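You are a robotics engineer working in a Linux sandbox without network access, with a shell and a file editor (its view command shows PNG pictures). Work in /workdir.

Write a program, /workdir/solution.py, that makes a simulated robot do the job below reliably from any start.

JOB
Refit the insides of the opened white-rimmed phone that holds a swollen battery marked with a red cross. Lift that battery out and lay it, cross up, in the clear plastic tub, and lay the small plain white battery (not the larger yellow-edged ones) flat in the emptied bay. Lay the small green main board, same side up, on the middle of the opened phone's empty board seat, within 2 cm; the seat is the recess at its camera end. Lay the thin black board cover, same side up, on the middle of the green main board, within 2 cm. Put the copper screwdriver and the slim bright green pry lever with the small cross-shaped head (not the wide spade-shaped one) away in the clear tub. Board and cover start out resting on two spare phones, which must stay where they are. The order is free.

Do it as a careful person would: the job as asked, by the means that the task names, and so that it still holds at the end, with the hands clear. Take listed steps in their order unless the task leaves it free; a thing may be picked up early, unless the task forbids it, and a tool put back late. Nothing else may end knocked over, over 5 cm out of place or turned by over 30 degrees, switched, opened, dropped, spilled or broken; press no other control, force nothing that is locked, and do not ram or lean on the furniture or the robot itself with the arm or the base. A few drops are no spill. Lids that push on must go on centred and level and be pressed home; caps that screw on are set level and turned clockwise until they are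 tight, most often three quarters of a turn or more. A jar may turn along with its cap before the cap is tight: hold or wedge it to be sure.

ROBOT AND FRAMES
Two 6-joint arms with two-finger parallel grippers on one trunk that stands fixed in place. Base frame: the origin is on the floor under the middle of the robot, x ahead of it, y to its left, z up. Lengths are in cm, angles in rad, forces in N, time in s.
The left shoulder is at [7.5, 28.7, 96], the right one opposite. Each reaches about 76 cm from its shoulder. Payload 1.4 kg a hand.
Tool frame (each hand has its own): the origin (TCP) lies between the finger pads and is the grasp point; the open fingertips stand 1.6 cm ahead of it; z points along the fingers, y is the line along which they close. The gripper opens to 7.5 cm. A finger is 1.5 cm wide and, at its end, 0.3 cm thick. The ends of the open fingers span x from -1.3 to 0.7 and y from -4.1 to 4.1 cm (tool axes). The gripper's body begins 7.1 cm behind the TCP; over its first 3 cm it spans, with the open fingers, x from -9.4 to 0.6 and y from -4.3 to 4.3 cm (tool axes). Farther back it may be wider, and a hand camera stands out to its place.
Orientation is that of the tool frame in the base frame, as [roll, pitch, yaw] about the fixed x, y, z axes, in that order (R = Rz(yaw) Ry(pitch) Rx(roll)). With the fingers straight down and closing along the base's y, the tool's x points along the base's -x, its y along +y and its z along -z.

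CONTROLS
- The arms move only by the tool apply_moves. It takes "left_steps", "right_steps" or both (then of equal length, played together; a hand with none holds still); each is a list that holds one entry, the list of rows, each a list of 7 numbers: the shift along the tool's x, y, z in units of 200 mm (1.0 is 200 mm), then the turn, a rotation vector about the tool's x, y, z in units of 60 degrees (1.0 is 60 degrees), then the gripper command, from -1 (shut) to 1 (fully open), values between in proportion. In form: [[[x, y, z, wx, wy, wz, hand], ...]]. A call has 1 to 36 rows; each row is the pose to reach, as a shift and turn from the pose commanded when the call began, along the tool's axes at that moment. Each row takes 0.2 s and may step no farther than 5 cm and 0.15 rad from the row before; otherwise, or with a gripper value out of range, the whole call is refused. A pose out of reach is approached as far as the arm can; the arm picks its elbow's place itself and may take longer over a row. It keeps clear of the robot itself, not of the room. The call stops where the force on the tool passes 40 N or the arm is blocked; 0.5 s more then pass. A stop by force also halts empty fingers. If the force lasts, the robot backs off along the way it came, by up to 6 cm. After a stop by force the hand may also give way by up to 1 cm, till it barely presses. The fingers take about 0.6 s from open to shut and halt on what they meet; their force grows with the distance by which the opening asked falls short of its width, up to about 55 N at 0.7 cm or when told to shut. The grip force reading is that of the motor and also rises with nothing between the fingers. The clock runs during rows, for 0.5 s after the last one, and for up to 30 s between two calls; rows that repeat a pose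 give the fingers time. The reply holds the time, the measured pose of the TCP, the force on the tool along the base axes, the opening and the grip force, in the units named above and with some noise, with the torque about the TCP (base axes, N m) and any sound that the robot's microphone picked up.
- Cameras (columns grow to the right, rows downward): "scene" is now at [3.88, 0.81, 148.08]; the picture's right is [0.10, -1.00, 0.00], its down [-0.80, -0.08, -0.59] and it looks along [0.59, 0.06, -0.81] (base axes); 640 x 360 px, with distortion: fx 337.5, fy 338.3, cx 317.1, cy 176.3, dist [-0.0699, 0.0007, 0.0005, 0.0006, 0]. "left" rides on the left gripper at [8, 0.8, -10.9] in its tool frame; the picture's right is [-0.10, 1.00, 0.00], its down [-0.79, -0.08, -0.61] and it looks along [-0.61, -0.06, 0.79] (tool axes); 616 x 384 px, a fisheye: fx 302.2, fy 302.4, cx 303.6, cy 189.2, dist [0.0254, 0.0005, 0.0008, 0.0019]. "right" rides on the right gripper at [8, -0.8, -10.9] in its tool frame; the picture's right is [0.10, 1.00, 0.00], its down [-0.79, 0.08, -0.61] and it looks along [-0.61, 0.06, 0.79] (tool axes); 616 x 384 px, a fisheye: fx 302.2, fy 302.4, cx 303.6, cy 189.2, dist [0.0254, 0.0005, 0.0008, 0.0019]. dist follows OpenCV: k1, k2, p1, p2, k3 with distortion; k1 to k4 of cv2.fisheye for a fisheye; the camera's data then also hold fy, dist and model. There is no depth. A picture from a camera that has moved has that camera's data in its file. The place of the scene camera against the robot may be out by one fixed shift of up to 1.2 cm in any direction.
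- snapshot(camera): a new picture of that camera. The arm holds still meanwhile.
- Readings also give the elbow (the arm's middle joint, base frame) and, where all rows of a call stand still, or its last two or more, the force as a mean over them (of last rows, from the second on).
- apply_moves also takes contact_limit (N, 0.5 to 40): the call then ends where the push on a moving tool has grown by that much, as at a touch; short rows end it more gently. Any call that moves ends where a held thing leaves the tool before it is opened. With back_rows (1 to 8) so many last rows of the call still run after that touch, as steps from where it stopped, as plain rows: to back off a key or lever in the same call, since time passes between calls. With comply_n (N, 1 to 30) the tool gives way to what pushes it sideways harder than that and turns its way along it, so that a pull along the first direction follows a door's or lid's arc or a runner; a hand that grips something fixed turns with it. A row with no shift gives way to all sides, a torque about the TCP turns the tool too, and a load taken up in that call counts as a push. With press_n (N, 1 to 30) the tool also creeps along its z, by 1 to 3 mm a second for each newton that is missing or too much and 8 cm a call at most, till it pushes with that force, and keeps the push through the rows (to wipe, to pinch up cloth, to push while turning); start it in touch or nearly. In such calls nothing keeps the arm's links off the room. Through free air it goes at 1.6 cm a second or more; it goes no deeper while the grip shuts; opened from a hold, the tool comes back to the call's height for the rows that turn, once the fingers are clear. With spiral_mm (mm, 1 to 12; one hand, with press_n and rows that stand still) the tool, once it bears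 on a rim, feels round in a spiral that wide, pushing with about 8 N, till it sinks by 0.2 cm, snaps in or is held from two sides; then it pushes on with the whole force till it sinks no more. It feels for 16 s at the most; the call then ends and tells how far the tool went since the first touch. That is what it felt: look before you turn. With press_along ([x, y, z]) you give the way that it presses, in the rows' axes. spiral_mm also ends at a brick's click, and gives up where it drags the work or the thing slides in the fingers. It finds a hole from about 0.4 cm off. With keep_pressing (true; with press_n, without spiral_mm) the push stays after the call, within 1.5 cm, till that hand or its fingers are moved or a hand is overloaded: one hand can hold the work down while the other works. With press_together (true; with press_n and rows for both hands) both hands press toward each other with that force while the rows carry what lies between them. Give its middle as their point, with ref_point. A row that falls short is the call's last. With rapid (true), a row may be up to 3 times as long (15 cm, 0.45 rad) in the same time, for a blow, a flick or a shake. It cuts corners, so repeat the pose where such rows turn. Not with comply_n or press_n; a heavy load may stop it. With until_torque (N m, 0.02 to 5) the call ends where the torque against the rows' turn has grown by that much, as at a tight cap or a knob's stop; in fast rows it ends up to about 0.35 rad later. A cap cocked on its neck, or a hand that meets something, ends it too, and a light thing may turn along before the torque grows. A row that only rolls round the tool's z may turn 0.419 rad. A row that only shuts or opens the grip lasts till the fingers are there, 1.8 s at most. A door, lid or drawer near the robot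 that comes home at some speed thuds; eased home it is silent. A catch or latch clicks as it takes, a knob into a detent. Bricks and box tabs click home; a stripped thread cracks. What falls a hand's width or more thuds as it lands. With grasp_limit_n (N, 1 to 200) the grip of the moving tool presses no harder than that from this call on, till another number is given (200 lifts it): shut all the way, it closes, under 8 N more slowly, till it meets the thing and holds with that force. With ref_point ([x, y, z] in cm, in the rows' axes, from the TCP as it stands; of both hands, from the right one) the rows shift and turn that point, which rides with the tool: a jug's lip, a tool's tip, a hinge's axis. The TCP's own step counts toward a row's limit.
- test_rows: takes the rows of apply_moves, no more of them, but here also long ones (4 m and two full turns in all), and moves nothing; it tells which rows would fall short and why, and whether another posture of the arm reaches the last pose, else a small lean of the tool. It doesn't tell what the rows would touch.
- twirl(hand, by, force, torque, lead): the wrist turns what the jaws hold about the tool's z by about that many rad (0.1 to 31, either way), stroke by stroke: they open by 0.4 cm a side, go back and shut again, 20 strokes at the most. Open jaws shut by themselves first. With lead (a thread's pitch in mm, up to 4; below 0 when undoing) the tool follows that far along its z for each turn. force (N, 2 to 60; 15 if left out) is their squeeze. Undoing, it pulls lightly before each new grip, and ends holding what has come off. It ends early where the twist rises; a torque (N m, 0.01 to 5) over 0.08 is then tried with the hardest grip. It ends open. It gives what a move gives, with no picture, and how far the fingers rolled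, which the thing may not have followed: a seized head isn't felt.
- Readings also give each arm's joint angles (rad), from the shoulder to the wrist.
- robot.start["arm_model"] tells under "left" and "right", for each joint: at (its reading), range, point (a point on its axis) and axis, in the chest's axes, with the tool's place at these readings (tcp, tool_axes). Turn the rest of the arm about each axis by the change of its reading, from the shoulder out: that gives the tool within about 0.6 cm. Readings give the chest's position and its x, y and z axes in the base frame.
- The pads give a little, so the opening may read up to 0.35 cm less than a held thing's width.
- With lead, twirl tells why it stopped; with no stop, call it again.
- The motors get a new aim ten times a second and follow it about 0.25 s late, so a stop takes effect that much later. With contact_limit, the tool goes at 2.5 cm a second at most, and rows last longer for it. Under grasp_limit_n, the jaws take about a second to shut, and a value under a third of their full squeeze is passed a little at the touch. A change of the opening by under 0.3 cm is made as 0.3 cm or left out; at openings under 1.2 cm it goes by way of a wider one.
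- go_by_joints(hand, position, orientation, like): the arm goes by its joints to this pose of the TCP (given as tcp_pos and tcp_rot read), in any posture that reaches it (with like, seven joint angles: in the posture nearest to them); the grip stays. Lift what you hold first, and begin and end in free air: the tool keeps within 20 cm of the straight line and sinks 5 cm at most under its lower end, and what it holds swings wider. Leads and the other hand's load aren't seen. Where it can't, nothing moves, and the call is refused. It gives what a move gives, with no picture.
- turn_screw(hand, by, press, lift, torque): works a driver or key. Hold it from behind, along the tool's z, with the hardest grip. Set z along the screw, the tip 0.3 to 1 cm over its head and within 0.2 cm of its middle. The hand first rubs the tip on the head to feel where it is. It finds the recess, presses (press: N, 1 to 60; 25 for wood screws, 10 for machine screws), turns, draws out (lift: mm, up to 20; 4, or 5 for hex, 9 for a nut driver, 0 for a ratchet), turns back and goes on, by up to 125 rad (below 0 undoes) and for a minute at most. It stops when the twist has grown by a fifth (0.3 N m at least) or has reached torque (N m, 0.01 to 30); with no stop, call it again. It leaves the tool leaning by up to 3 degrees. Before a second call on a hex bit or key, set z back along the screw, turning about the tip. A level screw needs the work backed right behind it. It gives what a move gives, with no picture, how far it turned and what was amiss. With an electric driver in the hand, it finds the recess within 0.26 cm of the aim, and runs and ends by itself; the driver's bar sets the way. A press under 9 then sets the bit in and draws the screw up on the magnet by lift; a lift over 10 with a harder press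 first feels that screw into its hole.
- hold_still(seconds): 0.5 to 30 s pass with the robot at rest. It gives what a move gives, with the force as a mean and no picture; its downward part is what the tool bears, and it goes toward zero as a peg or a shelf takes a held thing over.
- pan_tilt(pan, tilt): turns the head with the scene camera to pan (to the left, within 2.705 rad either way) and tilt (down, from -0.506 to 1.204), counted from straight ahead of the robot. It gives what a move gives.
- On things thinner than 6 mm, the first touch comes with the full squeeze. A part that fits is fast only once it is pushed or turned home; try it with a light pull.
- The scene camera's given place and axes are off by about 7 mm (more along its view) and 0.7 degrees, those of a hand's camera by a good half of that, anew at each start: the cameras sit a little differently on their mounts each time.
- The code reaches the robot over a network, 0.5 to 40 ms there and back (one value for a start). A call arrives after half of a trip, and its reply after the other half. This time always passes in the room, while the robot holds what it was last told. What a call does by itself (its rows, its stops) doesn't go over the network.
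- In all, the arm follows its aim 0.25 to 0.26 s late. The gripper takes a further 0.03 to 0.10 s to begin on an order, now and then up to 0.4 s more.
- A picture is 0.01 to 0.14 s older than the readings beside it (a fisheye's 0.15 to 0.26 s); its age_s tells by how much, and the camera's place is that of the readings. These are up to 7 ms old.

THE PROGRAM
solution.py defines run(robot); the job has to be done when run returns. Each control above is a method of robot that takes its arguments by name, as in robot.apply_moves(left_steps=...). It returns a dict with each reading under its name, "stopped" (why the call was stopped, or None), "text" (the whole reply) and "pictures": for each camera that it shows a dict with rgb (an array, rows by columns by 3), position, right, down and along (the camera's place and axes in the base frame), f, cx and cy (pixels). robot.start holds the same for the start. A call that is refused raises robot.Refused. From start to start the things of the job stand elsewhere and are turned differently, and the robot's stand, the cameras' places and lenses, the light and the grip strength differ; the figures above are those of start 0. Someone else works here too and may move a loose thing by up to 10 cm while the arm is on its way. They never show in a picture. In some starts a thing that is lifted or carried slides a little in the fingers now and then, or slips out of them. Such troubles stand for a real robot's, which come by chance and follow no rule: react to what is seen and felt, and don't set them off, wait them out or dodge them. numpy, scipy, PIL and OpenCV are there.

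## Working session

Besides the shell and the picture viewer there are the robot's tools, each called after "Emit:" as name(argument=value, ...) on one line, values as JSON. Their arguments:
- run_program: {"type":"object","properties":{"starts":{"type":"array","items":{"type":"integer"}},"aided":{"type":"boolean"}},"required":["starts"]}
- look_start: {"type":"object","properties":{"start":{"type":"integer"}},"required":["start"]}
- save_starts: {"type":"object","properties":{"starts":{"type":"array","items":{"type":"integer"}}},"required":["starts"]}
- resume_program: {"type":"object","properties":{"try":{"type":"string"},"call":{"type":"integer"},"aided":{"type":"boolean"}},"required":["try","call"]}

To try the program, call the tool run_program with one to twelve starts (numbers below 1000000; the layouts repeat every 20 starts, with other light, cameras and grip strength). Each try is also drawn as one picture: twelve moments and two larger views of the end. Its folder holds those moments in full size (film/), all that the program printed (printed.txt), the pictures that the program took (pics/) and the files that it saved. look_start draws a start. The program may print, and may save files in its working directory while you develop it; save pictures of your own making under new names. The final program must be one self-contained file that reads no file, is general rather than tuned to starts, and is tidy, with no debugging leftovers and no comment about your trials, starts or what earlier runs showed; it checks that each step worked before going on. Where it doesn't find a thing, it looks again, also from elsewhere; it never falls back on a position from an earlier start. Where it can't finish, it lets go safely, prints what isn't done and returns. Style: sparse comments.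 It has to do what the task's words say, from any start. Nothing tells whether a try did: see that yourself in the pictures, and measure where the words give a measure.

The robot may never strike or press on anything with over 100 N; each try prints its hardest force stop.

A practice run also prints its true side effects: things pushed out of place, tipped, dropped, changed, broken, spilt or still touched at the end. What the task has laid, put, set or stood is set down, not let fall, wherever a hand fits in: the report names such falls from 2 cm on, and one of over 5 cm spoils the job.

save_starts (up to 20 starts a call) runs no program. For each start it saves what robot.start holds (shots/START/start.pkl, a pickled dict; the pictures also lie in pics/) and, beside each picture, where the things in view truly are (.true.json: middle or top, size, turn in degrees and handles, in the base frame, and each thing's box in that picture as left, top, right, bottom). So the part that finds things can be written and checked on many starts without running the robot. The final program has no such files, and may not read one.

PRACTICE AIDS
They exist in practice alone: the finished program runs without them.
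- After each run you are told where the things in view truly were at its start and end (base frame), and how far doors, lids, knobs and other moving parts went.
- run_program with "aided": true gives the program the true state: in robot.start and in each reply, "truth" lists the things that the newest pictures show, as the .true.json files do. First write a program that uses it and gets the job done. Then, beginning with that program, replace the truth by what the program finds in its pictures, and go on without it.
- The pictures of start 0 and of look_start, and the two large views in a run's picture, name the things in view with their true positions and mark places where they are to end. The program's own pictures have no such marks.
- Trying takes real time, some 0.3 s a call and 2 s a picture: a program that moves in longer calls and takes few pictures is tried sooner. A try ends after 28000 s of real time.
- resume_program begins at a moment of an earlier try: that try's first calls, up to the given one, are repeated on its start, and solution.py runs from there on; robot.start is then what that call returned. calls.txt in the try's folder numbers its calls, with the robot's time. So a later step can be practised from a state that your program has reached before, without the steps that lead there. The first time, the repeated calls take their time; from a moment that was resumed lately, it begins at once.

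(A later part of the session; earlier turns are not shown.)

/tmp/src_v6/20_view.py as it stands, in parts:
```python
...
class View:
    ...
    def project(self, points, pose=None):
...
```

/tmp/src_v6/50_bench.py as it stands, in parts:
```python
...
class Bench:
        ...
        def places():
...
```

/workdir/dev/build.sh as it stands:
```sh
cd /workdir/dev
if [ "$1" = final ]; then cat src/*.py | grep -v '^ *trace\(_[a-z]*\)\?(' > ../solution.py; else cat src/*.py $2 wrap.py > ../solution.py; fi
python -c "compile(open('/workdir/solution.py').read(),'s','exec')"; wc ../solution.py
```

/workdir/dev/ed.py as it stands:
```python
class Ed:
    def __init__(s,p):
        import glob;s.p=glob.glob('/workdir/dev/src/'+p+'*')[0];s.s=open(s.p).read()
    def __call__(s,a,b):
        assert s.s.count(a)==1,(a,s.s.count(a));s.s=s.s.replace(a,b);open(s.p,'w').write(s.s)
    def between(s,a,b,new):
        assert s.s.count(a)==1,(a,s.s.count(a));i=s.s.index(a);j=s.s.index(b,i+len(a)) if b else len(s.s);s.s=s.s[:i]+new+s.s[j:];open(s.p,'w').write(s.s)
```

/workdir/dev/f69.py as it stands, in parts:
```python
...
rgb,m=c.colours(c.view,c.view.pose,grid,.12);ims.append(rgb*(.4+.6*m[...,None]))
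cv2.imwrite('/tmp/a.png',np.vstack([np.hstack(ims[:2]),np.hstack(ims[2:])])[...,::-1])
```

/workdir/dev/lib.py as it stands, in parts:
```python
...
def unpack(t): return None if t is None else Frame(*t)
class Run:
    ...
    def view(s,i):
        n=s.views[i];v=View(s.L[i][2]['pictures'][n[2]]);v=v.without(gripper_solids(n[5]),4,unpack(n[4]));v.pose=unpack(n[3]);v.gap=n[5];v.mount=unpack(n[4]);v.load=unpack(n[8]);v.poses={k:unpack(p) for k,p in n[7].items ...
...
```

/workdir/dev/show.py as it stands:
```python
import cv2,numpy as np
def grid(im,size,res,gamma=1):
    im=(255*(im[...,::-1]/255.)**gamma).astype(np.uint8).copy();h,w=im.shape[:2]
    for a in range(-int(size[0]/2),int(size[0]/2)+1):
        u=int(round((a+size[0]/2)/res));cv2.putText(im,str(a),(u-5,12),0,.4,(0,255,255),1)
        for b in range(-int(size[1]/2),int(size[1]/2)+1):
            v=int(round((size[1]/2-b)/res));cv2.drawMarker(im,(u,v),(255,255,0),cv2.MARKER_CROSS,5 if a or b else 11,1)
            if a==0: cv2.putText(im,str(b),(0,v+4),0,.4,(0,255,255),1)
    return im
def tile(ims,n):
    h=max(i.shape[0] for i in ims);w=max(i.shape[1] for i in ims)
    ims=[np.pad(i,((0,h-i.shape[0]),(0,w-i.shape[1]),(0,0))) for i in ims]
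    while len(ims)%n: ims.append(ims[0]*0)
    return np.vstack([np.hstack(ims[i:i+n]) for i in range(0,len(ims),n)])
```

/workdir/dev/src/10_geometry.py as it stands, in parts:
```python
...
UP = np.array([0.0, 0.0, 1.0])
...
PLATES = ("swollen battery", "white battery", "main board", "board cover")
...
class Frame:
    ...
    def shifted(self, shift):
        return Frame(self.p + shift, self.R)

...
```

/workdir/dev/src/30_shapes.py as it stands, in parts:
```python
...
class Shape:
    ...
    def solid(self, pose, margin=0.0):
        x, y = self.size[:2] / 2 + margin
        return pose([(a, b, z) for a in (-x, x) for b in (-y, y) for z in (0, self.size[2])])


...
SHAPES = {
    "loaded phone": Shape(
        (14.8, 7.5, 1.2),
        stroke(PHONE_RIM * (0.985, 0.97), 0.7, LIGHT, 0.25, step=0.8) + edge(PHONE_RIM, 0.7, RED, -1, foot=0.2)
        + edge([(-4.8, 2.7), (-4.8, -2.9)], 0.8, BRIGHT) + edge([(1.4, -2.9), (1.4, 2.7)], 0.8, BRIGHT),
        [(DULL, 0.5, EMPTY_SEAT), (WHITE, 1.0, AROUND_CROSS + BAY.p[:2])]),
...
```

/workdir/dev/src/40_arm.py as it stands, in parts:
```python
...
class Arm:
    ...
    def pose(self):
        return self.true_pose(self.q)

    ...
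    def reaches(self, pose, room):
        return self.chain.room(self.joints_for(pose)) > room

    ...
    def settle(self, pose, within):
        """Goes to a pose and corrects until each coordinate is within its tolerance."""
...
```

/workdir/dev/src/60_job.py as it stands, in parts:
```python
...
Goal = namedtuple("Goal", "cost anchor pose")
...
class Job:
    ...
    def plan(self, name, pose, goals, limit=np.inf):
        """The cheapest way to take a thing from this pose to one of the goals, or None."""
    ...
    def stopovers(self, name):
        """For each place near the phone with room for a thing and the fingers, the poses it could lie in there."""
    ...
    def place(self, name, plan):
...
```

```bash
cd /workdir/dev; cp -r src /tmp/src_v7; python - <<'E'
from ed import Ed
e=Ed('40')
e('''    SLACK = np.array([3, 10, 2.5, 2, 4.5, 4.5]) * 1e-3
''','''    SLACK = np.array([3, 10, 2.5, 2, 4.5, 4.5]) * 1e-3
    # The outermost points of camera and gripper, and the edge (x, z) of the room that the robot's base takes.
    HULL = [(x, sign * y, z) for x, y, z in ((9, 3, -11), (0, 6, -8), (-9, 6, -8)) for sign in (-1, 1)]
    BASE_EDGE = (18, 88.5)
''')
e('''    def eased(self, pose):''','''    def fits(self, pose, room=0.13):
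        return (pose(self.HULL)[:, ::2] > self.BASE_EDGE).any(1).all() and self.reaches(pose, room)

    def eased(self, pose):''')
e=Ed('60')
e('< -0.5 and arm.reaches(hand, room)','< -0.5 and arm.fits(hand, room)')
e('plan.arm.reaches(pose @ plan.grasp, 0.13)','plan.arm.fits(pose @ plan.grasp)')
e('arm.reaches(pose @ plan.grasp, 0.06)','arm.fits(pose @ plan.grasp, 0.06)')
e('for attempt in range(10):','for attempt in range(16):')
e('print("Stopped:", trouble)','print("Stopped before the last check:", trouble)')
e('"All six things are in place."','"All six things were seen in their places."')
e('''            arm.settle(goal.shifted(-UP * max(depths, default=0.3 if name in PLATES else -0.1)), np.minimum(within, 0.15))
''','''            depth = max(depths, default=0.3 if name in PLATES else -0.1)
            arm.settle(goal.shifted(-UP * depth), np.minimum(within, 0.15))
''')
E
cat pl.py; sed -n 70,120p lib.py; cat rt.py
```

```text
from lib import *
class Rb: pass
for s in map(int,sys.argv[1:]):
    rb=Rb();rb.start=pickle.load(open(f'/workdir/shots/{s}/start.pkl','rb'));j=Job(rb);T=layout(s)
    for n in NAMES:
        if n!='spare phone':j.poses[n]=true_pose(T,n)
    ph=j.poses['phone'].p;j.bench.spares=[true_pose(T,'spare phone'),lying(*j.poses['board cover'].p[:2],76,np.pi/2)];j.bench.cloth=Rb();j.bench.cloth.middle=ph;o=[];t=time.time()
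    for n in GRIPS:
        try:
            for k in range(2):
                p=j.route(n);o.append(f'{n[:3]}:{p.arm.side[0]} {p.cost:.1f} L{np.degrees(np.arcsin(-p.grasp.R[2,0])):.0f}'+(f' y{p.goal.pose.p[1]:.1f} r{p.goal.pose.tilt:.2f}' if n in TOOLS else f' w{p.width}' if 'board' in n else ''));j.poses[n]=j.resolve(p.goal)
                if p.goal.anchor:break
            j.finished[n]=1
        except Failed as e:o.append(n+' NONE')
    print(s,' | '.join(o),'%.0fs'%(time.time()-t))
    return im
def fake_bench(v):
    b=object.__new__(Bench);b.arms=[];b.poses=dict(v.poses);b.carriers={};b.seen_in={};b.spares=[];b.dropped=set(PLATES+TOOLS);return b
"""rt.py RUN:idx:name  -> route from the logged state"""
from lib import *
import lib
def job_at(R,i):
    class Rb: start=R.L[0][2];Refused=KeyError
    j=Job(Rb);b=j.bench;v=R.view(i);b.poses.update(v.poses);b.dropped=set(PLATES+TOOLS);m=b.poses['phone'].p
    class C: middle=m
    b.cloth=C;b.spares=[lying(m[0]-5,m[1]+14,76,np.pi/2),lying(m[0]+9,m[1]+13,76,np.pi/2)]
    return j,b,v
if __name__=='__main__':
  lib.trace=lambda *a:print(*a)
  for a in sys.argv[1:]:
    r,i,n=a.split(':');name=[k for k in GRIPS if n in k][0];R=Run(r.replace('_','_start'));i=[k for k in R.views if k<=int(i)][-1];j,b,v=job_at(R,i);t=time.time()
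    try:p=b.spot(v,name)
    except Lost:print(a,'lost');continue
    print(a,p.p,np.degrees([p.yaw,p.tilt]),b.on_rim(name,p),round(time.time()-t))
    try:j.route(name)
    except Failed as e:
        print(e)
        for c,g,w in j.grasps(name,p):
            if abs(g(TIP)[:2]).max()<.7:print('  c%.1f w%.1f hd%d ln%d'%(c,w,np.degrees(np.arctan2(-(p@g).R[0,1],(p@g).R[1,1])),np.degrees(np.arcsin(-g.R[2,0]))),'ov%.1f'%j.overlap(b.arms[0],p@g,w+.8),[round(float(x.chain.room(x.joints_for(p@g))),2) for x in b.arms])
```

```bash
cd /workdir/dev; python pl.py 12 19 13 1 2 7; mv src src_new; cp -r /tmp/src_v7 src; echo OLD; python pl.py 12 19 13 1 2 7; rm -r src; mv src_new src; python rt.py 021_12:109:white | cut -c1-200 | tail -3
```

```text
12 swo:r 0.5 L-0 | scr:r 0.4 L-0 y-3.9 r0.00 | pry:r 0.3 L-0 y3.9 r0.00 | whi:r 3.8 L-0 | whi:l 0.5 L-0 | mai:l 0.4 L-0 w5.0 | boa:l 0.3 L-0 w6.9 2s
19 swo:r 0.4 L-0 | scr:r 0.3 L-0 y-3.9 r0.00 | pry:r 0.3 L-0 y3.9 r0.00 | whi:r 0.3 L-0 | mai:l 0.9 L-0 w5.0 | boa:l 0.4 L6 w6.9 0s
13 swo:r 0.4 L-0 | scr:r 0.3 L-0 y-3.9 r0.00 | pry:r 0.3 L-0 y3.9 r0.00 | whi:r 0.3 L-0 | mai:r 2.6 L18 w5.0 | boa:r 0.5 L-0 w6.9 0s
1 swo:r 0.5 L-0 | scr:r 0.4 L-0 y-3.9 r0.00 | pry:r 0.4 L-0 y3.9 r0.00 | whi:r 0.3 L-0 | mai:l 0.9 L-0 w5.0 | boa:l 0.4 L-0 w6.9 0s
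2 swo:r 0.5 L-0 | scr:r 0.4 L-0 y-3.9 r0.00 | pry:r 0.4 L-0 y3.9 r0.00 | whi:r 3.7 L-0 | whi:r 0.4 L-0 | mai:l 1.0 L6 w5.0 | boa:l 0.5 L6 w6.9 1s
7 swo:r 0.5 L-0 | scr:r 0.4 L-0 y-3.9 r0.00 | pry:r 0.4 L-0 y3.9 r0.00 | whi:r 0.3 L-0 | mai:l 0.5 L-0 w5.0 | boa:l 0.4 L-0 w6.9 0s
OLD
12 swo:r 0.5 L-0 | scr:r 0.4 L-0 y-3.9 r0.00 | pry:r 0.3 L-0 y3.9 r0.00 | whi:r 3.8 L-0 | whi:l 0.5 L-0 | mai:l 0.4 L-0 w5.0 | boa:l 0.3 L-0 w6.9 2s
19 swo:r 0.4 L-0 | scr:r 0.3 L-0 y-3.9 r0.00 | pry:r 0.3 L-0 y3.9 r0.00 | whi:r 0.3 L-0 | mai:l 0.9 L-0 w5.0 | boa:l 0.4 L6 w6.9 0s
13 swo:r 0.4 L-0 | scr:r 0.3 L-0 y-3.9 r0.00 | pry:r 0.3 L-0 y3.9 r0.00 | whi:r 0.3 L-0 | mai:r 2.6 L18 w5.0 | boa:r 0.5 L-0 w6.9 0s
1 swo:r 0.5 L-0 | scr:r 0.4 L-0 y-3.9 r0.00 | pry:r 0.4 L-0 y3.9 r0.00 | whi:r 0.3 L-0 | mai:l 0.9 L-0 w5.0 | boa:l 0.4 L-0 w6.9 0s
2 swo:r 0.5 L-0 | scr:r 0.4 L-0 y-3.9 r0.00 | pry:r 0.4 L-0 y3.9 r0.00 | whi:r 3.7 L-0 | whi:r 0.4 L-0 | mai:l 1.0 L6 w5.0 | boa:l 0.5 L6 w6.9 1s
7 swo:r 0.5 L-0 | scr:r 0.4 L-0 y-3.9 r0.00 | pry:r 0.4 L-0 y3.9 r0.00 | whi:r 0.3 L-0 | mai:l 0.5 L-0 w5.0 | boa:l 0.4 L-0 w6.9 0s
021_12:109:white [ 26.14 -23.79  76.04] [145.38   0.  ] False 10
  plan white battery left 11.56555889425849 lean 34.0 width 6.5 None [37.43 28.42 76.  ] -0.7800023791681422
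```

```bash
cd /workdir/dev; python - <<'E'
from ed import Ed
e=Ed('60')
e.between('''        for stops in self.stopovers(name) if best''','''        if best is None:
            raise Unreachable''','''        detour = 3
        for stops in self.stopovers(name) if best is None or best.cost > 5 else ():
            for stop in stops:
                limit = best.cost if best else 25
                onward = self.plan(name, stop, goals, min(limit - detour - 0.5, 4.5 if best else 7))
                best = onward and self.plan(name, pose, [Goal(onward.cost + detour, None, stop)], limit) or best
            if best and not best.goal.anchor:
                if best.cost < 6:
                    break
                detour = 4.5
''')
E
grep -n "def route" -A22 src/60_job.py | cut -c1-130; python rt.py 021_12:109:white 021_12:90:white | cut -c1-200 | tail -4; python pl.py 0 2 3 4 5 6 8 9 10 11 12 14 15 16 17 18
```

```text
195:    def route(self, name):
196-        """A direct plan, or else one that first lays the thing where it can be gripped anew."""
197-        pose, goals = self.poses[name], self.goals(name)
198-        best = self.plan(name, pose, goals)
199-        detour = 3
200-        for stops in self.stopovers(name) if best is None or best.cost > 5 else ():
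201-            for stop in stops:
202-                limit = best.cost if best else 25
203-                onward = self.plan(name, stop, goals, min(limit - detour - 0.5, 4.5 if best else 7))
204-                best = onward and self.plan(name, pose, [Goal(onward.cost + detour, None, stop)], limit) or best
205-            if best and not best.goal.anchor:
206-                if best.cost < 6:
207-                    break
208-                detour = 4.5
209-        if best is None:
210-            raise Unreachable(name)
211-        trace("  plan", name, best.arm.side, best.cost, "lean", np.degrees(np.arcsin(-best.grasp.R[2, 0])), "width", best.widt
212-        return best
213-
214-    # ---- handling
215-
216-    @staticmethod
217-    def hover(arm, goal, aim, height, within):
021_12:109:white [ 26.14 -23.79  76.04] [145.38   0.  ] False 10
  plan white battery right 5.0673477938223845 lean -0.0 width 5.8 None [ 30.43 -21.58  76.  ] 1.5761921110242028
021_12:90:white [ 35.24 -26.41  75.81] [149.5   0. ] False 0
  plan white battery right 5.139226341845493 lean -0.0 width 5.8 None [ 30.43 -21.58  76.  ] 1.5761921110242028
0 swo:r 2.6 L29 | scr:r 0.7 L6 y3.9 r0.15 | pry:r 1.6 L-0 y3.9 r0.15 | whi:r 1.9 L24 | mai:l 7.7 L46 w5.0 | boa:l 4.8 L42 w6.9 64s
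2 swo:r 0.5 L-0 | scr:r 0.4 L-0 y-3.9 r0.00 | pry:r 0.4 L-0 y3.9 r0.00 | whi:r 3.7 L-0 | whi:r 0.4 L-0 | mai:l 1.0 L6 w5.0 | boa:l 0.5 L6 w6.9 1s
3 swo:r 1.3 L18 | scr:r 0.5 L-0 y-3.9 r0.00 | pry:r 1.0 L-0 y3.9 r0.30 | whi:r 4.7 L-0 | whi:r 1.3 L18 | mai:l 5.0 L29 w5.0 | boa:l 2.5 L29 w6.9 31s
4 swo:r 0.9 L12 | scr:r 0.5 L-0 y-3.9 r0.00 | pry:r 0.5 L-0 y3.9 r0.15 | whi:r 0.8 L12 | mai:l 0.9 L12 w5.4 | boa:l 0.7 L12 w6.9 1s
5 swo:r 1.3 L18 | scr:r 0.5 L-0 y-3.9 r0.00 | pry:r 1.0 L-0 y3.9 r0.30 | whi:r 5.0 L12 | whi:r 1.3 L18 | mai:l 2.6 L29 w5.4 | boa:l 2.5 L29 w6.9 3s
6 swo:r 1.3 L18 | scr:r 0.5 L-0 y-3.9 r0.00 | pry:r 1.0 L-0 y3.9 r0.30 | whi:r 1.2 L18 | mai:l 5.2 L29 w5.0 | boa:l 2.5 L29 w6.9 31s
8 swo:r 0.6 L6 | scr:r 0.4 L-0 y-3.9 r0.00 | pry:r 0.5 L-0 y3.9 r0.15 | whi:r 4.3 L12 | whi:r 0.5 L6 | mai:l 1.3 L18 w5.4 | boa:l 1.2 L18 w6.9 2s
9 swo:r 2.0 L24 | scr:r 0.5 L-0 y-3.9 r0.00 | pry:r 1.0 L-0 y3.9 r0.30 | whi:r 1.8 L24 | mai:l 0.6 L6 w5.0 | boa:l 0.5 L6 w6.9 1s
10 swo:r 0.6 L6 | scr:r 0.4 L-0 y-3.9 r0.00 | pry:r 0.4 L-0 y3.9 r0.00 | whi:r 0.4 L6 | mai:l 1.3 L18 w5.4 | boa:l 1.2 L18 w6.9 1s
11 swo:r 0.6 L6 | scr:r 0.4 L-0 y-3.9 r0.00 | pry:r 0.5 L-0 y3.9 r0.15 | whi:r 0.5 L6 | mai:l 3.7 L18 w5.0 | boa:l 1.2 L18 w6.9 1s
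12 swo:r 0.5 L-0 | scr:r 0.4 L-0 y-3.9 r0.00 | pry:r 0.3 L-0 y3.9 r0.00 | whi:r 3.8 L-0 | whi:l 0.5 L-0 | mai:l 0.4 L-0 w5.0 | boa:l 0.3 L-0 w6.9 2s
14 swo:r 1.3 L18 | scr:r 0.4 L-0 y-3.9 r0.00 | pry:r 0.9 L-0 y3.9 r0.30 | whi:r 0.5 L-0 | mai:r 4.9 L42 w5.0 | boa:r 1.3 L18 w6.9 2s
15 swo:r 2.0 L24 | scr:r 0.5 L-0 y-3.9 r0.00 | pry:r 1.0 L-0 y3.9 r0.30 | whi:r 4.7 L-0 | whi:l 1.3 L18 | mai:l 2.0 L24 w5.4 | boa:l 1.8 L24 w6.9 2s
16 swo:r 0.6 L6 | scr:r 0.4 L-0 y-3.9 r0.00 | pry:r 0.4 L-0 y3.9 r0.00 | whi:r 3.9 L-0 | whi:r 0.5 L6 | mai:l 1.3 L18 w5.4 | boa:l 1.2 L18 w6.9 8s
17 swo:r 1.3 L18 | scr:r 0.5 L-0 y-3.9 r0.00 | pry:r 1.0 L-0 y3.9 r0.30 | whi:r 4.7 L-0 | whi:r 1.3 L18 | mai:l 2.6 L29 w5.4 | boa:l 2.5 L29 w6.9 3s
18 swo:r 2.0 L24 | scr:r 0.5 L-0 y-3.9 r0.00 | pry:r 0.9 L-7 y3.9 r0.15 | whi:r 3.8 L-0 | whi:l 0.5 L-0 | mai:l 0.6 L6 w5.4 | boa:l 0.5 L6 w6.9 3s
```

```bash
cd /workdir/dev; sh build.sh
```

```text
 1757 10649 86596 ../solution.py
```

Emit:
run_program(starts=[66,69,58,43,46,49,41,0])

```text
start 66: the program ran to its end; ended at 344 s after 227 calls; force stops 0; side effects: none; picture: runs/023_start66/film.png
truly, at the start (base frame, cm): screwdriver middle [45.6, -10.0, 76.5], turned -92.0 degrees; parts tub middle [58.0, -16.0, 78.0], turned -90.0 degrees; pry lever middle [43.0, -14.0, 76.2], turned 0.0 degrees; swollen battery middle [49.3, -0.1, 76.8], turned -90.0 degrees; parts tub top [58.0, -16.0, 76.4], turned -90.0 degrees; spare battery middle [41.5, -28.7, 76.2], turned -135.0 degrees; battery bay top [49.1, -0.1, 76.4], turned -90.0 degrees; main board middle [61.1, 16.5, 77.1], turned 6.0 degrees; board cover seat top [55.4, 0.0, 76.5], turned -90.0 degrees; board cover middle [46.0, 14.0, 77.1], turned -90.0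 degrees; swivel cap middle [39.7, -10.0, 77.0], turned to 0.0 degrees (shut 0.0, open 360.0); phone middle [46.0, 14.0, 76.5], turned 0.0 degrees; speaker module middle [44.7, 0.0, 76.6], turned -90.0 degrees; opened phone middle [51.0, 0.0, 76.4], turned -90.0 degrees; small phone frame middle [57.1, -16.2, 76.7], turned -2.0 degrees; small phone frame middle [58.6, -16.3, 77.4], turned 3.0 degrees
truly, at the end (base frame, cm): screwdriver middle [53.5, -16.1, 76.7], turned -128.0 degrees; parts tub middle [58.0, -16.0, 78.0], turned -90.0 degrees; pry lever middle [62.4, -15.8, 78.2], turned -3.0 degrees; swollen battery middle [59.1, -16.2, 78.1], turned -90.0 degrees; parts tub top [58.0, -16.0, 76.4], turned -90.0 degrees; spare battery middle [49.5, 0.0, 76.6], turned -90.0 degrees; battery bay top [49.2, 0.0, 76.4], turned -90.0 degrees; main board middle [55.7, 0.1, 76.6], turned 0.0 degrees; board cover seat top [55.5, 0.1, 76.5], turned -90.0 degrees; board cover middle [55.7, 0.3, 76.9], turned -90.0 degrees
truly, parts that move: swivel cap turns from 0 (shut) to 360 (open) degrees: 0 at the start, -0.2 to 0.6 on the way, -0.1 at the end; tweezer leg turns from 0 (shut) to 3 (open) degrees: -0 at the start, -0 to -0 on the way, -0 at the end; power key slides from 0 (shut) to 1 (open) mm: -0 at the start, -0 to -0 on the way, -0 at the end
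All six things were seen in their places.

start 69: the program ran to its end; ended at 333 s after 211 calls; force stops 0; side effects: none; picture: runs/023_start69/film.png
truly, at the start (base frame, cm): screwdriver middle [40.6, 0.0, 76.5], turned -92.0 degrees; parts tub middle [53.0, -6.0, 78.0], turned -90.0 degrees; pry lever middle [38.0, -4.0, 76.2], turned 0.0 degrees; swollen battery middle [44.3, 9.9, 76.8], turned -90.0 degrees; parts tub top [53.0, -6.0, 76.4], turned -90.0 degrees; spare battery middle [39.5, -18.9, 76.2], turned -129.0 degrees; battery bay top [44.1, 9.9, 76.4], turned -90.0 degrees; main board middle [55.1, 25.3, 77.1], turned 147.0 degrees; board cover seat top [50.4, 10.0, 76.5], turned -90.0 degrees; board cover middle [41.0, 24.0, 77.1], turned -90.0 degrees; speaker module middle [39.7, 10.0, 76.6], turned -90.0 degrees; phone middle [41.0, 24.0, 76.5], turned 0.0 degrees; opened phone middle [46.0, 10.0, 76.4], turned -90.0 degrees; small phone frame middle [52.1, -6.2, 76.7], turned -2.0 degrees; small phone frame middle [53.6, -6.3, 77.4], turned 3.0 degrees; small phone middle [55.0, 23.0, 76.5], turned 0.0 degrees
truly, at the end (base frame, cm): screwdriver middle [49.2, -5.7, 77.4], turned -177.0 degrees; parts tub middle [53.0, -6.0, 78.0], turned -90.0 degrees; pry lever middle [57.4, -5.7, 76.9], turned -174.0 degrees; swollen battery middle [53.8, -6.0, 78.1], turned -90.0 degrees; parts tub top [53.0, -6.0, 76.4], turned -90.0 degrees; spare battery middle [44.6, 10.1, 76.6], turned -90.0 degrees; battery bay top [44.3, 10.2, 76.4], turned -90.0 degrees; main board middle [50.7, 10.2, 76.4], turned 89.0 degrees; board cover seat top [50.6, 10.3, 76.5], turned -90.0 degrees; board cover middle [50.9, 10.6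, 76.8], turned -90.0 degrees; phone middle [41.0, 24.0, 76.5], turned 0.0 degrees
truly, parts that move: tweezer leg turns from 0 (shut) to 3 (open) degrees: -0 at the start, -0 to -0 on the way, -0 at the end; swivel cap turns from 0 (shut) to 360 (open) degrees: 0 at the start, -0.6 to 0 on the way, -0.4 at the end; wallet flap turns from 178 (shut) to 0 (open) degrees: 0 at the start, 0 to 0 on the way, 0 at the end; power key slides from 0 (shut) to 1 (open) mm: -0 at the start, -0 to -0 on the way, -0 at the end
board cover: the left arm stopped short: stopped in row 18 (left hand): the held thing left the tool; the commanded pose is now the measured one
All six things were seen in their places.

start 58: the program ran to its end; ended at 479 s after 281 calls; force stops 0; side effects: none; picture: runs/023_start58/film.png
truly, at the start (base frame, cm): screwdriver middle [40.6, 0.0, 76.5], turned -92.0 degrees; parts tub middle [53.0, -6.0, 78.0], turned -90.0 degrees; pry lever middle [38.0, -4.0, 76.2], turned 0.0 degrees; swollen battery middle [44.3, 9.9, 76.8], turned -90.0 degrees; parts tub top [53.0, -6.0, 76.4], turned -90.0 degrees; spare battery middle [35.0, -17.1, 76.2], turned 98.0 degrees; battery bay top [44.1, 9.9, 76.4], turned -90.0 degrees; main board middle [56.1, 26.3, 77.1], turned 5.0 degrees; board cover seat top [50.4, 10.0, 76.5], turned -90.0 degrees; board cover middle [41.0, 24.0, 77.1], turned -90.0 degrees; speaker module middle [39.7, 10.0, 76.6], turned -90.0 degrees; swivel cap middle [34.7, 0.0, 77.0], turned to 0.0 degrees (shut 0.0, open 360.0); phone middle [41.0, 24.0, 76.5], turned 0.0 degrees; opened phone middle [46.0, 10.0, 76.4], turned -90.0 degrees; small phone frame middle [52.1, -6.2, 76.7], turned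 -2.0 degrees; small phone frame middle [53.6, -6.3, 77.4], turned 3.0 degrees
truly, at the end (base frame, cm): screwdriver middle [49.2, -5.4, 77.4], turned 0.0 degrees; parts tub middle [53.0, -6.0, 78.0], turned -90.0 degrees; swollen battery middle [53.0, -5.8, 78.1], turned 0.0 degrees; parts tub top [53.0, -6.0, 76.4], turned -90.0 degrees; spare battery middle [44.6, 10.2, 76.6], turned -90.0 degrees; battery bay top [44.2, 10.2, 76.4], turned -90.0 degrees; main board middle [50.6, 10.3, 76.4], turned 90.0 degrees; board cover seat top [50.5, 10.3, 76.5], turned -90.0 degrees; board cover middle [50.7, 10.4, 76.8], turned -89.0 degrees; phone middle [41.3, 23.9, 76.5], turned 1.0 degrees
truly, parts that move: swivel cap turns from 0 (shut) to 360 (open) degrees: 0 at the start, 0 to 0.1 on the way, 0.1 at the end; wallet flap turns from 178 (shut) to 0 (open) degrees: 0 at the start, 0 to 0 on the way, 0 at the end; tweezer leg turns from 0 (shut) to 3 (open) degrees: -0 at the start, -0 to -0 on the way, -0 at the end; power key slides from 0 (shut) to 1 (open) mm: -0 at the start, -0 to -0 on the way, -0 at the end
swollen battery: the right arm stopped short: stopped in row 7 (right hand): the held thing left the tool; the commanded pose is now the measured one
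board cover: the left arm stopped short: stopped in row 5 (left hand): the held thing left the tool; the commanded pose is now the measured one
board cover: the left arm stopped short: stopped in row 8 (left hand): the held thing left the tool; the commanded pose is now the measured one
All six things were seen in their places.

start 43: the program ran to its end; ended at 452 s after 289 calls; force stops 0; side effects: none; picture: runs/023_start43/film.png
truly, at the start (base frame, cm): screwdriver middle [45.6, -10.0, 76.5], turned -92.0 degrees; parts tub middle [58.0, -16.0, 78.0], turned -90.0 degrees; pry lever middle [43.0, -14.0, 76.2], turned 0.0 degrees; swollen battery middle [49.3, -0.1, 76.8], turned -90.0 degrees; parts tub top [58.0, -16.0, 76.4], turned -90.0 degrees; spare battery middle [44.4, -27.0, 76.2], turned 90.0 degrees; battery bay top [49.1, -0.1, 76.4], turned -90.0 degrees; main board middle [59.3, 15.8, 77.1], turned 165.0 degrees; board cover seat top [55.4, 0.0, 76.5], turned -90.0 degrees; board cover middle [46.0, 14.0, 77.1], turned -90.0 degrees; speaker module middle [44.7, 0.0, 76.6], turned -90.0 degrees; phone middle [46.0, 14.0, 76.5], turned 0.0 degrees; opened phone middle [51.0, 0.0, 76.4], turned -90.0 degrees; small phone frame middle [57.1, -16.2, 76.7], turned -2.0 degrees; small phone frame middle [58.6, -16.3, 77.4], turned 3.0 degrees; small phone middle [60.0, 13.0, 76.5], turned 0.0 degrees
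truly, at the end (base frame, cm): screwdriver middle [53.8, -15.4, 77.4], turned 0.0 degrees; parts tub middle [58.1, -16.0, 78.0], turned -90.0 degrees; swollen battery middle [58.6, -15.7, 78.1], turned -91.0 degrees; parts tub top [58.1, -16.0, 76.4], turned -90.0 degrees; spare battery middle [49.5, 0.1, 76.6], turned -90.0 degrees; battery bay top [49.3, 0.1, 76.4], turned -90.0 degrees; board cover seat top [55.6, 0.2, 76.5], turned -90.0 degrees; board cover middle [55.6, 0.2, 76.9], turned -90.0 degrees; phone middle [46.2, 14.0, 76.5], turned 0.0 degrees
truly, parts that move: tweezer leg turns from 0 (shut) to 3 (open) degrees: -0 at the start, -0 to -0 on the way, -0 at the end; swivel cap turns from 0 (shut) to 360 (open) degrees: 0 at the start, 0 to 0 on the way, -0 at the end; power key slides from 0 (shut) to 1 (open) mm: -0 at the start, -0 to -0 on the way, -0 at the end
swollen battery: the right arm stopped short: stopped in row 4 (right hand): the held thing left the tool; the commanded pose is now the measured one
white battery: the right arm stopped short: stopped in row 28 (right hand): the held thing left the tool; the commanded pose is now the measured one
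board cover: the left arm stopped short: stopped in row 16 (left hand): the held thing left the tool; the commanded pose is now the measured one
All six things were seen in their places.

start 46: the program ran to its end; ended at 350 s after 214 calls; force stops 0; side effects: none; picture: runs/023_start46/film.png
truly, at the start (base frame, cm): screwdriver middle [45.6, -10.0, 76.5], turned -92.0 degrees; parts tub middle [58.0, -16.0, 78.0], turned -90.0 degrees; pry lever middle [43.0, -14.0, 76.2], turned 0.0 degrees; swollen battery middle [49.3, -0.1, 76.8], turned -90.0 degrees; parts tub top [58.0, -16.0, 76.4], turned -90.0 degrees; spare battery middle [41.5, -28.7, 76.2], turned -135.0 degrees; battery bay top [49.1, -0.1, 76.4], turned -90.0 degrees; main board middle [61.1, 16.5, 77.1], turned 6.0 degrees; board cover seat top [55.4, 0.0, 76.5], turned -90.0 degrees; board cover middle [46.0, 14.0, 77.1], turned -90.0 degrees; speaker module middle [44.7, 0.0, 76.6], turned -90.0 degrees; phone middle [46.0, 14.0, 76.5], turned 0.0 degrees; opened phone middle [51.0, 0.0, 76.4], turned -90.0 degrees; small phone frame middle [57.1, -16.2, 76.7], turned -2.0 degrees; small phone frame middle [58.6, -16.3, 77.4], turned 3.0 degrees; small phone middle [60.0, 13.0, 76.5], turned 0.0 degrees
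truly, at the end (base frame, cm): screwdriver middle [53.7, -16.8, 77.4], turned -180.0 degrees; parts tub middle [58.1, -15.9, 78.0], turned -90.0 degrees; swollen battery middle [59.1, -14.7, 78.1], turned -96.0 degrees; parts tub top [58.1, -15.9, 76.4], turned -90.0 degrees; spare battery middle [49.5, 0.1, 76.6], turned -90.0 degrees; battery bay top [49.3, 0.1, 76.4], turned -90.0 degrees; main board middle [55.8, 0.2, 76.6], turned -1.0 degrees; board cover seat top [55.6, 0.2, 76.5], turned -90.0 degrees; board cover middle [55.9, 0.2, 76.8], turned -90.0 degrees
truly, parts that move: swivel cap turns from 0 (shut) to 360 (open) degrees: 0 at the start, 0 to 0 on the way, 0 at the end; tweezer leg turns from 0 (shut) to 3 (open) degrees: -0 at the start, -0 to -0 on the way, -0 at the end; power key slides from 0 (shut) to 1 (open) mm: -0 at the start, -0 to -0 on the way, -0 at the end
All six things were seen in their places.

start 49: the program ran to its end; ended at 348 s after 225 calls; force stops 0; side effects: none; picture: runs/023_start49/film.png
truly, at the start (base frame, cm): screwdriver middle [40.6, 0.0, 76.5], turned -92.0 degrees; parts tub middle [53.0, -6.0, 78.0], turned -90.0 degrees; pry lever middle [38.0, -4.0, 76.2], turned 0.0 degrees; swollen battery middle [44.4, 9.9, 76.8], turned -90.0 degrees; parts tub top [53.0, -6.0, 76.4], turned -90.0 degrees; spare battery middle [39.5, -18.9, 76.2], turned -129.0 degrees; battery bay top [44.1, 9.9, 76.4], turned -90.0 degrees; main board middle [55.1, 25.3, 77.1], turned 146.0 degrees; board cover seat top [50.4, 10.0, 76.5], turned -90.0 degrees; board cover middle [41.0, 24.0, 77.1], turned -90.0 degrees; swivel cap middle [34.7, 0.0, 77.0], turned to 0.0 degrees (shut 0.0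, open 360.0); speaker module middle [39.7, 10.0, 76.6], turned -90.0 degrees; phone middle [41.0, 24.0, 76.5], turned 0.0 degrees; opened phone middle [46.0, 10.0, 76.4], turned -90.0 degrees; small phone frame middle [52.1, -6.2, 76.7], turned -2.0 degrees; small phone frame middle [53.6, -6.3, 77.4], turned 3.0 degrees
truly, at the end (base frame, cm): screwdriver middle [48.6, -5.7, 77.4], turned 1.0 degrees; parts tub middle [52.9, -6.0, 78.0], turned -90.0 degrees; swollen battery middle [53.7, -6.0, 78.1], turned -89.0 degrees; parts tub top [52.9, -6.0, 76.4], turned -90.0 degrees; spare battery middle [44.6, 10.1, 76.6], turned -90.0 degrees; battery bay top [44.2, 10.1, 76.4], turned -90.0 degrees; board cover seat top [50.5, 10.3, 76.5], turned -90.0 degrees; board cover middle [50.6, 10.3, 76.8], turned -91.0 degrees; phone middle [41.0, 24.0, 76.5], turned 0.0 degrees; speaker module middle [39.8, 10.2, 76.6], turned -90.0 degrees
truly, parts that move: swivel cap turns from 0 (shut) to 360 (open) degrees: 0 at the start, 0 to 0 on the way, 0 at the end; power key slides from 0 (shut) to 1 (open) mm: -0 at the start, -0 to -0 on the way, -0 at the end
All six things were seen in their places.

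start 41: the program ran to its end; ended at 325 s after 194 calls; force stops 0; side effects: none; picture: runs/023_start41/film.png
truly, at the start (base frame, cm): screwdriver middle [35.6, -5.0, 76.5], turned -92.0 degrees; parts tub middle [47.3, -19.1, 78.0], turned -77.0 degrees; pry lever middle [33.0, -9.0, 76.2], turned 0.0 degrees; swollen battery middle [39.4, 4.9, 76.8], turned -90.0 degrees; parts tub top [47.3, -19.1, 76.4], turned -77.0 degrees; spare battery middle [32.3, -28.6, 76.2], turned 13.0 degrees; battery bay top [39.1, 4.9, 76.4], turned -90.0 degrees; main board middle [49.4, 15.1, 77.1], turned 63.0 degrees; board cover seat top [45.4, 5.0, 76.5], turned -90.0 degrees; board cover middle [36.0, 19.0, 77.1], turned -90.0 degrees; speaker module middle [34.7, 5.0, 76.6], turned -90.0 degrees; phone middle [36.0, 19.0, 76.5], turned 0.0 degrees; opened phone middle [41.0, 5.0, 76.4], turned -90.0 degrees; swivel cap middle [29.7, -5.0, 77.0], turned to 0.0 degrees (shut 0.0, open 360.0); small phone middle [50.0, 18.0, 76.5], turned 0.0 degrees; small phone frame middle [46.5, -19.5, 76.7], turned 11.0 degrees
truly, at the end (base frame, cm): screwdriver middle [51.4, -17.7, 76.8], turned 16.0 degrees; parts tub middle [47.3, -19.1, 78.0], turned -77.0 degrees; pry lever middle [43.7, -19.9, 77.3], turned -165.0 degrees; swollen battery middle [47.5, -18.8, 78.1], turned 12.0 degrees; parts tub top [47.3, -19.1, 76.4], turned -77.0 degrees; spare battery middle [39.3, 4.9, 76.6], turned -89.0 degrees; battery bay top [39.1, 5.0, 76.4], turned -88.0 degrees; board cover seat top [45.4, 5.2, 76.5], turned -88.0 degrees; board cover middle [45.4, 5.2, 76.7], turned -88.0 degrees; phone middle [36.0, 19.0, 76.5], turned 0.0 degrees; small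 phone frame middle [46.5, -19.5, 76.7], turned 11.0 degrees; screw dish middle [56.5, -37.5, 76.7], turned -90.0 degrees; small phone frame middle [48.0, -19.3, 77.4], turned 15.0 degrees; small phone middle [50.0, 18.0, 76.5], turned 0.0 degrees
truly, parts that move: swivel cap turns from 0 (shut) to 360 (open) degrees: 0 at the start, -2.2 to 0 on the way, -2.2 at the end; wallet flap turns from 178 (shut) to 0 (open) degrees: 0 at the start, 0 to 0 on the way, 0 at the end; tweezer leg turns from 0 (shut) to 3 (open) degrees: -0 at the start, -0 to -0 on the way, -0 at the end; power key slides from 0 (shut) to 1 (open) mm: -0 at the start, -0 to -0 on the way, -0 at the end
swollen battery: the right arm stopped short: stopped in row 2 (right hand): the held thing left the tool; the commanded pose is now the measured one
All six things were seen in their places.

start 0: the program ran to its end; ended at 388 s after 236 calls; force stops 0; side effects: none; picture: runs/023_start0/film.png
truly, at the start (base frame, cm): screwdriver middle [50.6, -10.0, 76.5], turned -92.0 degrees; parts tub middle [63.7, -17.9, 78.0], turned 90.0 degrees; pry lever middle [48.0, -14.0, 76.2], turned 0.0 degrees; swollen battery middle [54.3, -0.1, 76.8], turned -90.0 degrees; parts tub top [63.7, -17.9, 76.4], turned 90.0 degrees; spare battery middle [52.4, -31.5, 76.2], turned 4.0 degrees; battery bay top [54.1, -0.1, 76.4], turned -90.0 degrees; main board middle [65.7, 10.5, 77.1], turned -153.0 degrees; board cover seat top [60.4, 0.0, 76.5], turned -90.0 degrees; board cover middle [51.0, 14.0, 77.1], turned -90.0 degrees; speaker module middle [49.7, 0.0, 76.6], turned -90.0 degrees; phone middle [51.0, 14.0, 76.5], turned 0.0 degrees; opened phone middle [56.0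, 0.0, 76.4], turned -90.0 degrees; small phone frame middle [63.1, -17.6, 77.4], turned -177.0 degrees; small phone frame middle [64.6, -17.7, 76.7], turned 178.0 degrees
truly, at the end (base frame, cm): screwdriver middle [59.7, -18.5, 76.7], turned -60.0 degrees; parts tub middle [63.6, -18.0, 78.0], turned 90.0 degrees; pry lever middle [59.2, -17.9, 77.1], turned 6.0 degrees; swollen battery middle [64.4, -17.8, 78.1], turned -89.0 degrees; parts tub top [63.6, -18.0, 76.4], turned 90.0 degrees; spare battery middle [54.6, -0.1, 76.6], turned -89.0 degrees; battery bay top [54.3, -0.1, 76.4], turned -89.0 degrees; board cover seat top [60.6, 0.1, 76.5], turned -89.0 degrees; board cover middle [60.9, 0.1, 76.7], turned -89.0 degrees
truly, parts that move: swivel cap turns from 0 (shut) to 360 (open) degrees: 0 at the start, -1.7 to 0.1 on the way, 0.1 at the end; tweezer leg turns from 0 (shut) to 3 (open) degrees: -0 at the start, -0 to -0 on the way, -0 at the end; power key slides from 0 (shut) to 1 (open) mm: -0 at the start, -0 to -0 on the way, -0 at the end
All six things were seen in their places.
```

```bash
cd /workdir/dev; cat > endpics.py <<'E'
"""endpics.py RUN [starts] -> /tmp/a.png : last review views of the tub (and with -p the phone)"""
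from lib import *
args=[a for a in sys.argv[1:] if a!='-p'];what='phone' if '-p' in sys.argv else 'tub'
ds=[d.split('/')[-1] for d in sorted(glob.glob(f'/workdir/runs/{args[0]}_start*'),key=lambda d:int(d.split('start')[-1]))]
ims=[]
for d in ds:
    if args[1:] and d.split('start')[1] not in args[1:]:continue
    R=Run(d);s=[n for n in R.sights if n[2]==what][-1];v=R.view(max(k for k in R.views if k<=s[1]));p=unpack(s[3])
    u=v.project(SHAPES[what].solid(p,.5));lo=np.maximum(u.min(0),0).astype(int);hi=u.max(0).astype(int)
    im=(255*(v.rgb[lo[1]:hi[1],lo[0]:hi[0],::-1]/255)**.7).astype(np.uint8);k=min(480/im.shape[1],360/im.shape[0]);im=cv2.resize(im,None,fx=k,fy=k,interpolation=cv2.INTER_CUBIC)
    c=np.zeros((360,480,3),np.uint8);c[:im.shape[0],:im.shape[1]]=im[:360,:480];cv2.putText(c,d.split('start')[1],(5,22),0,.8,(0,255,255),2);ims.append(c)
n=2 if len(ims)<5 else 3 if len(ims)<10 else 4
while len(ims)%n:ims.append(ims[0]*0)
cv2.imwrite('/tmp/a.png',np.vstack([np.hstack(ims[i:i+n]) for i in range(0,len(ims),n)]))
E
python endpics.py 023 58 43 46 49 0 66
```

```text
(no output)
```

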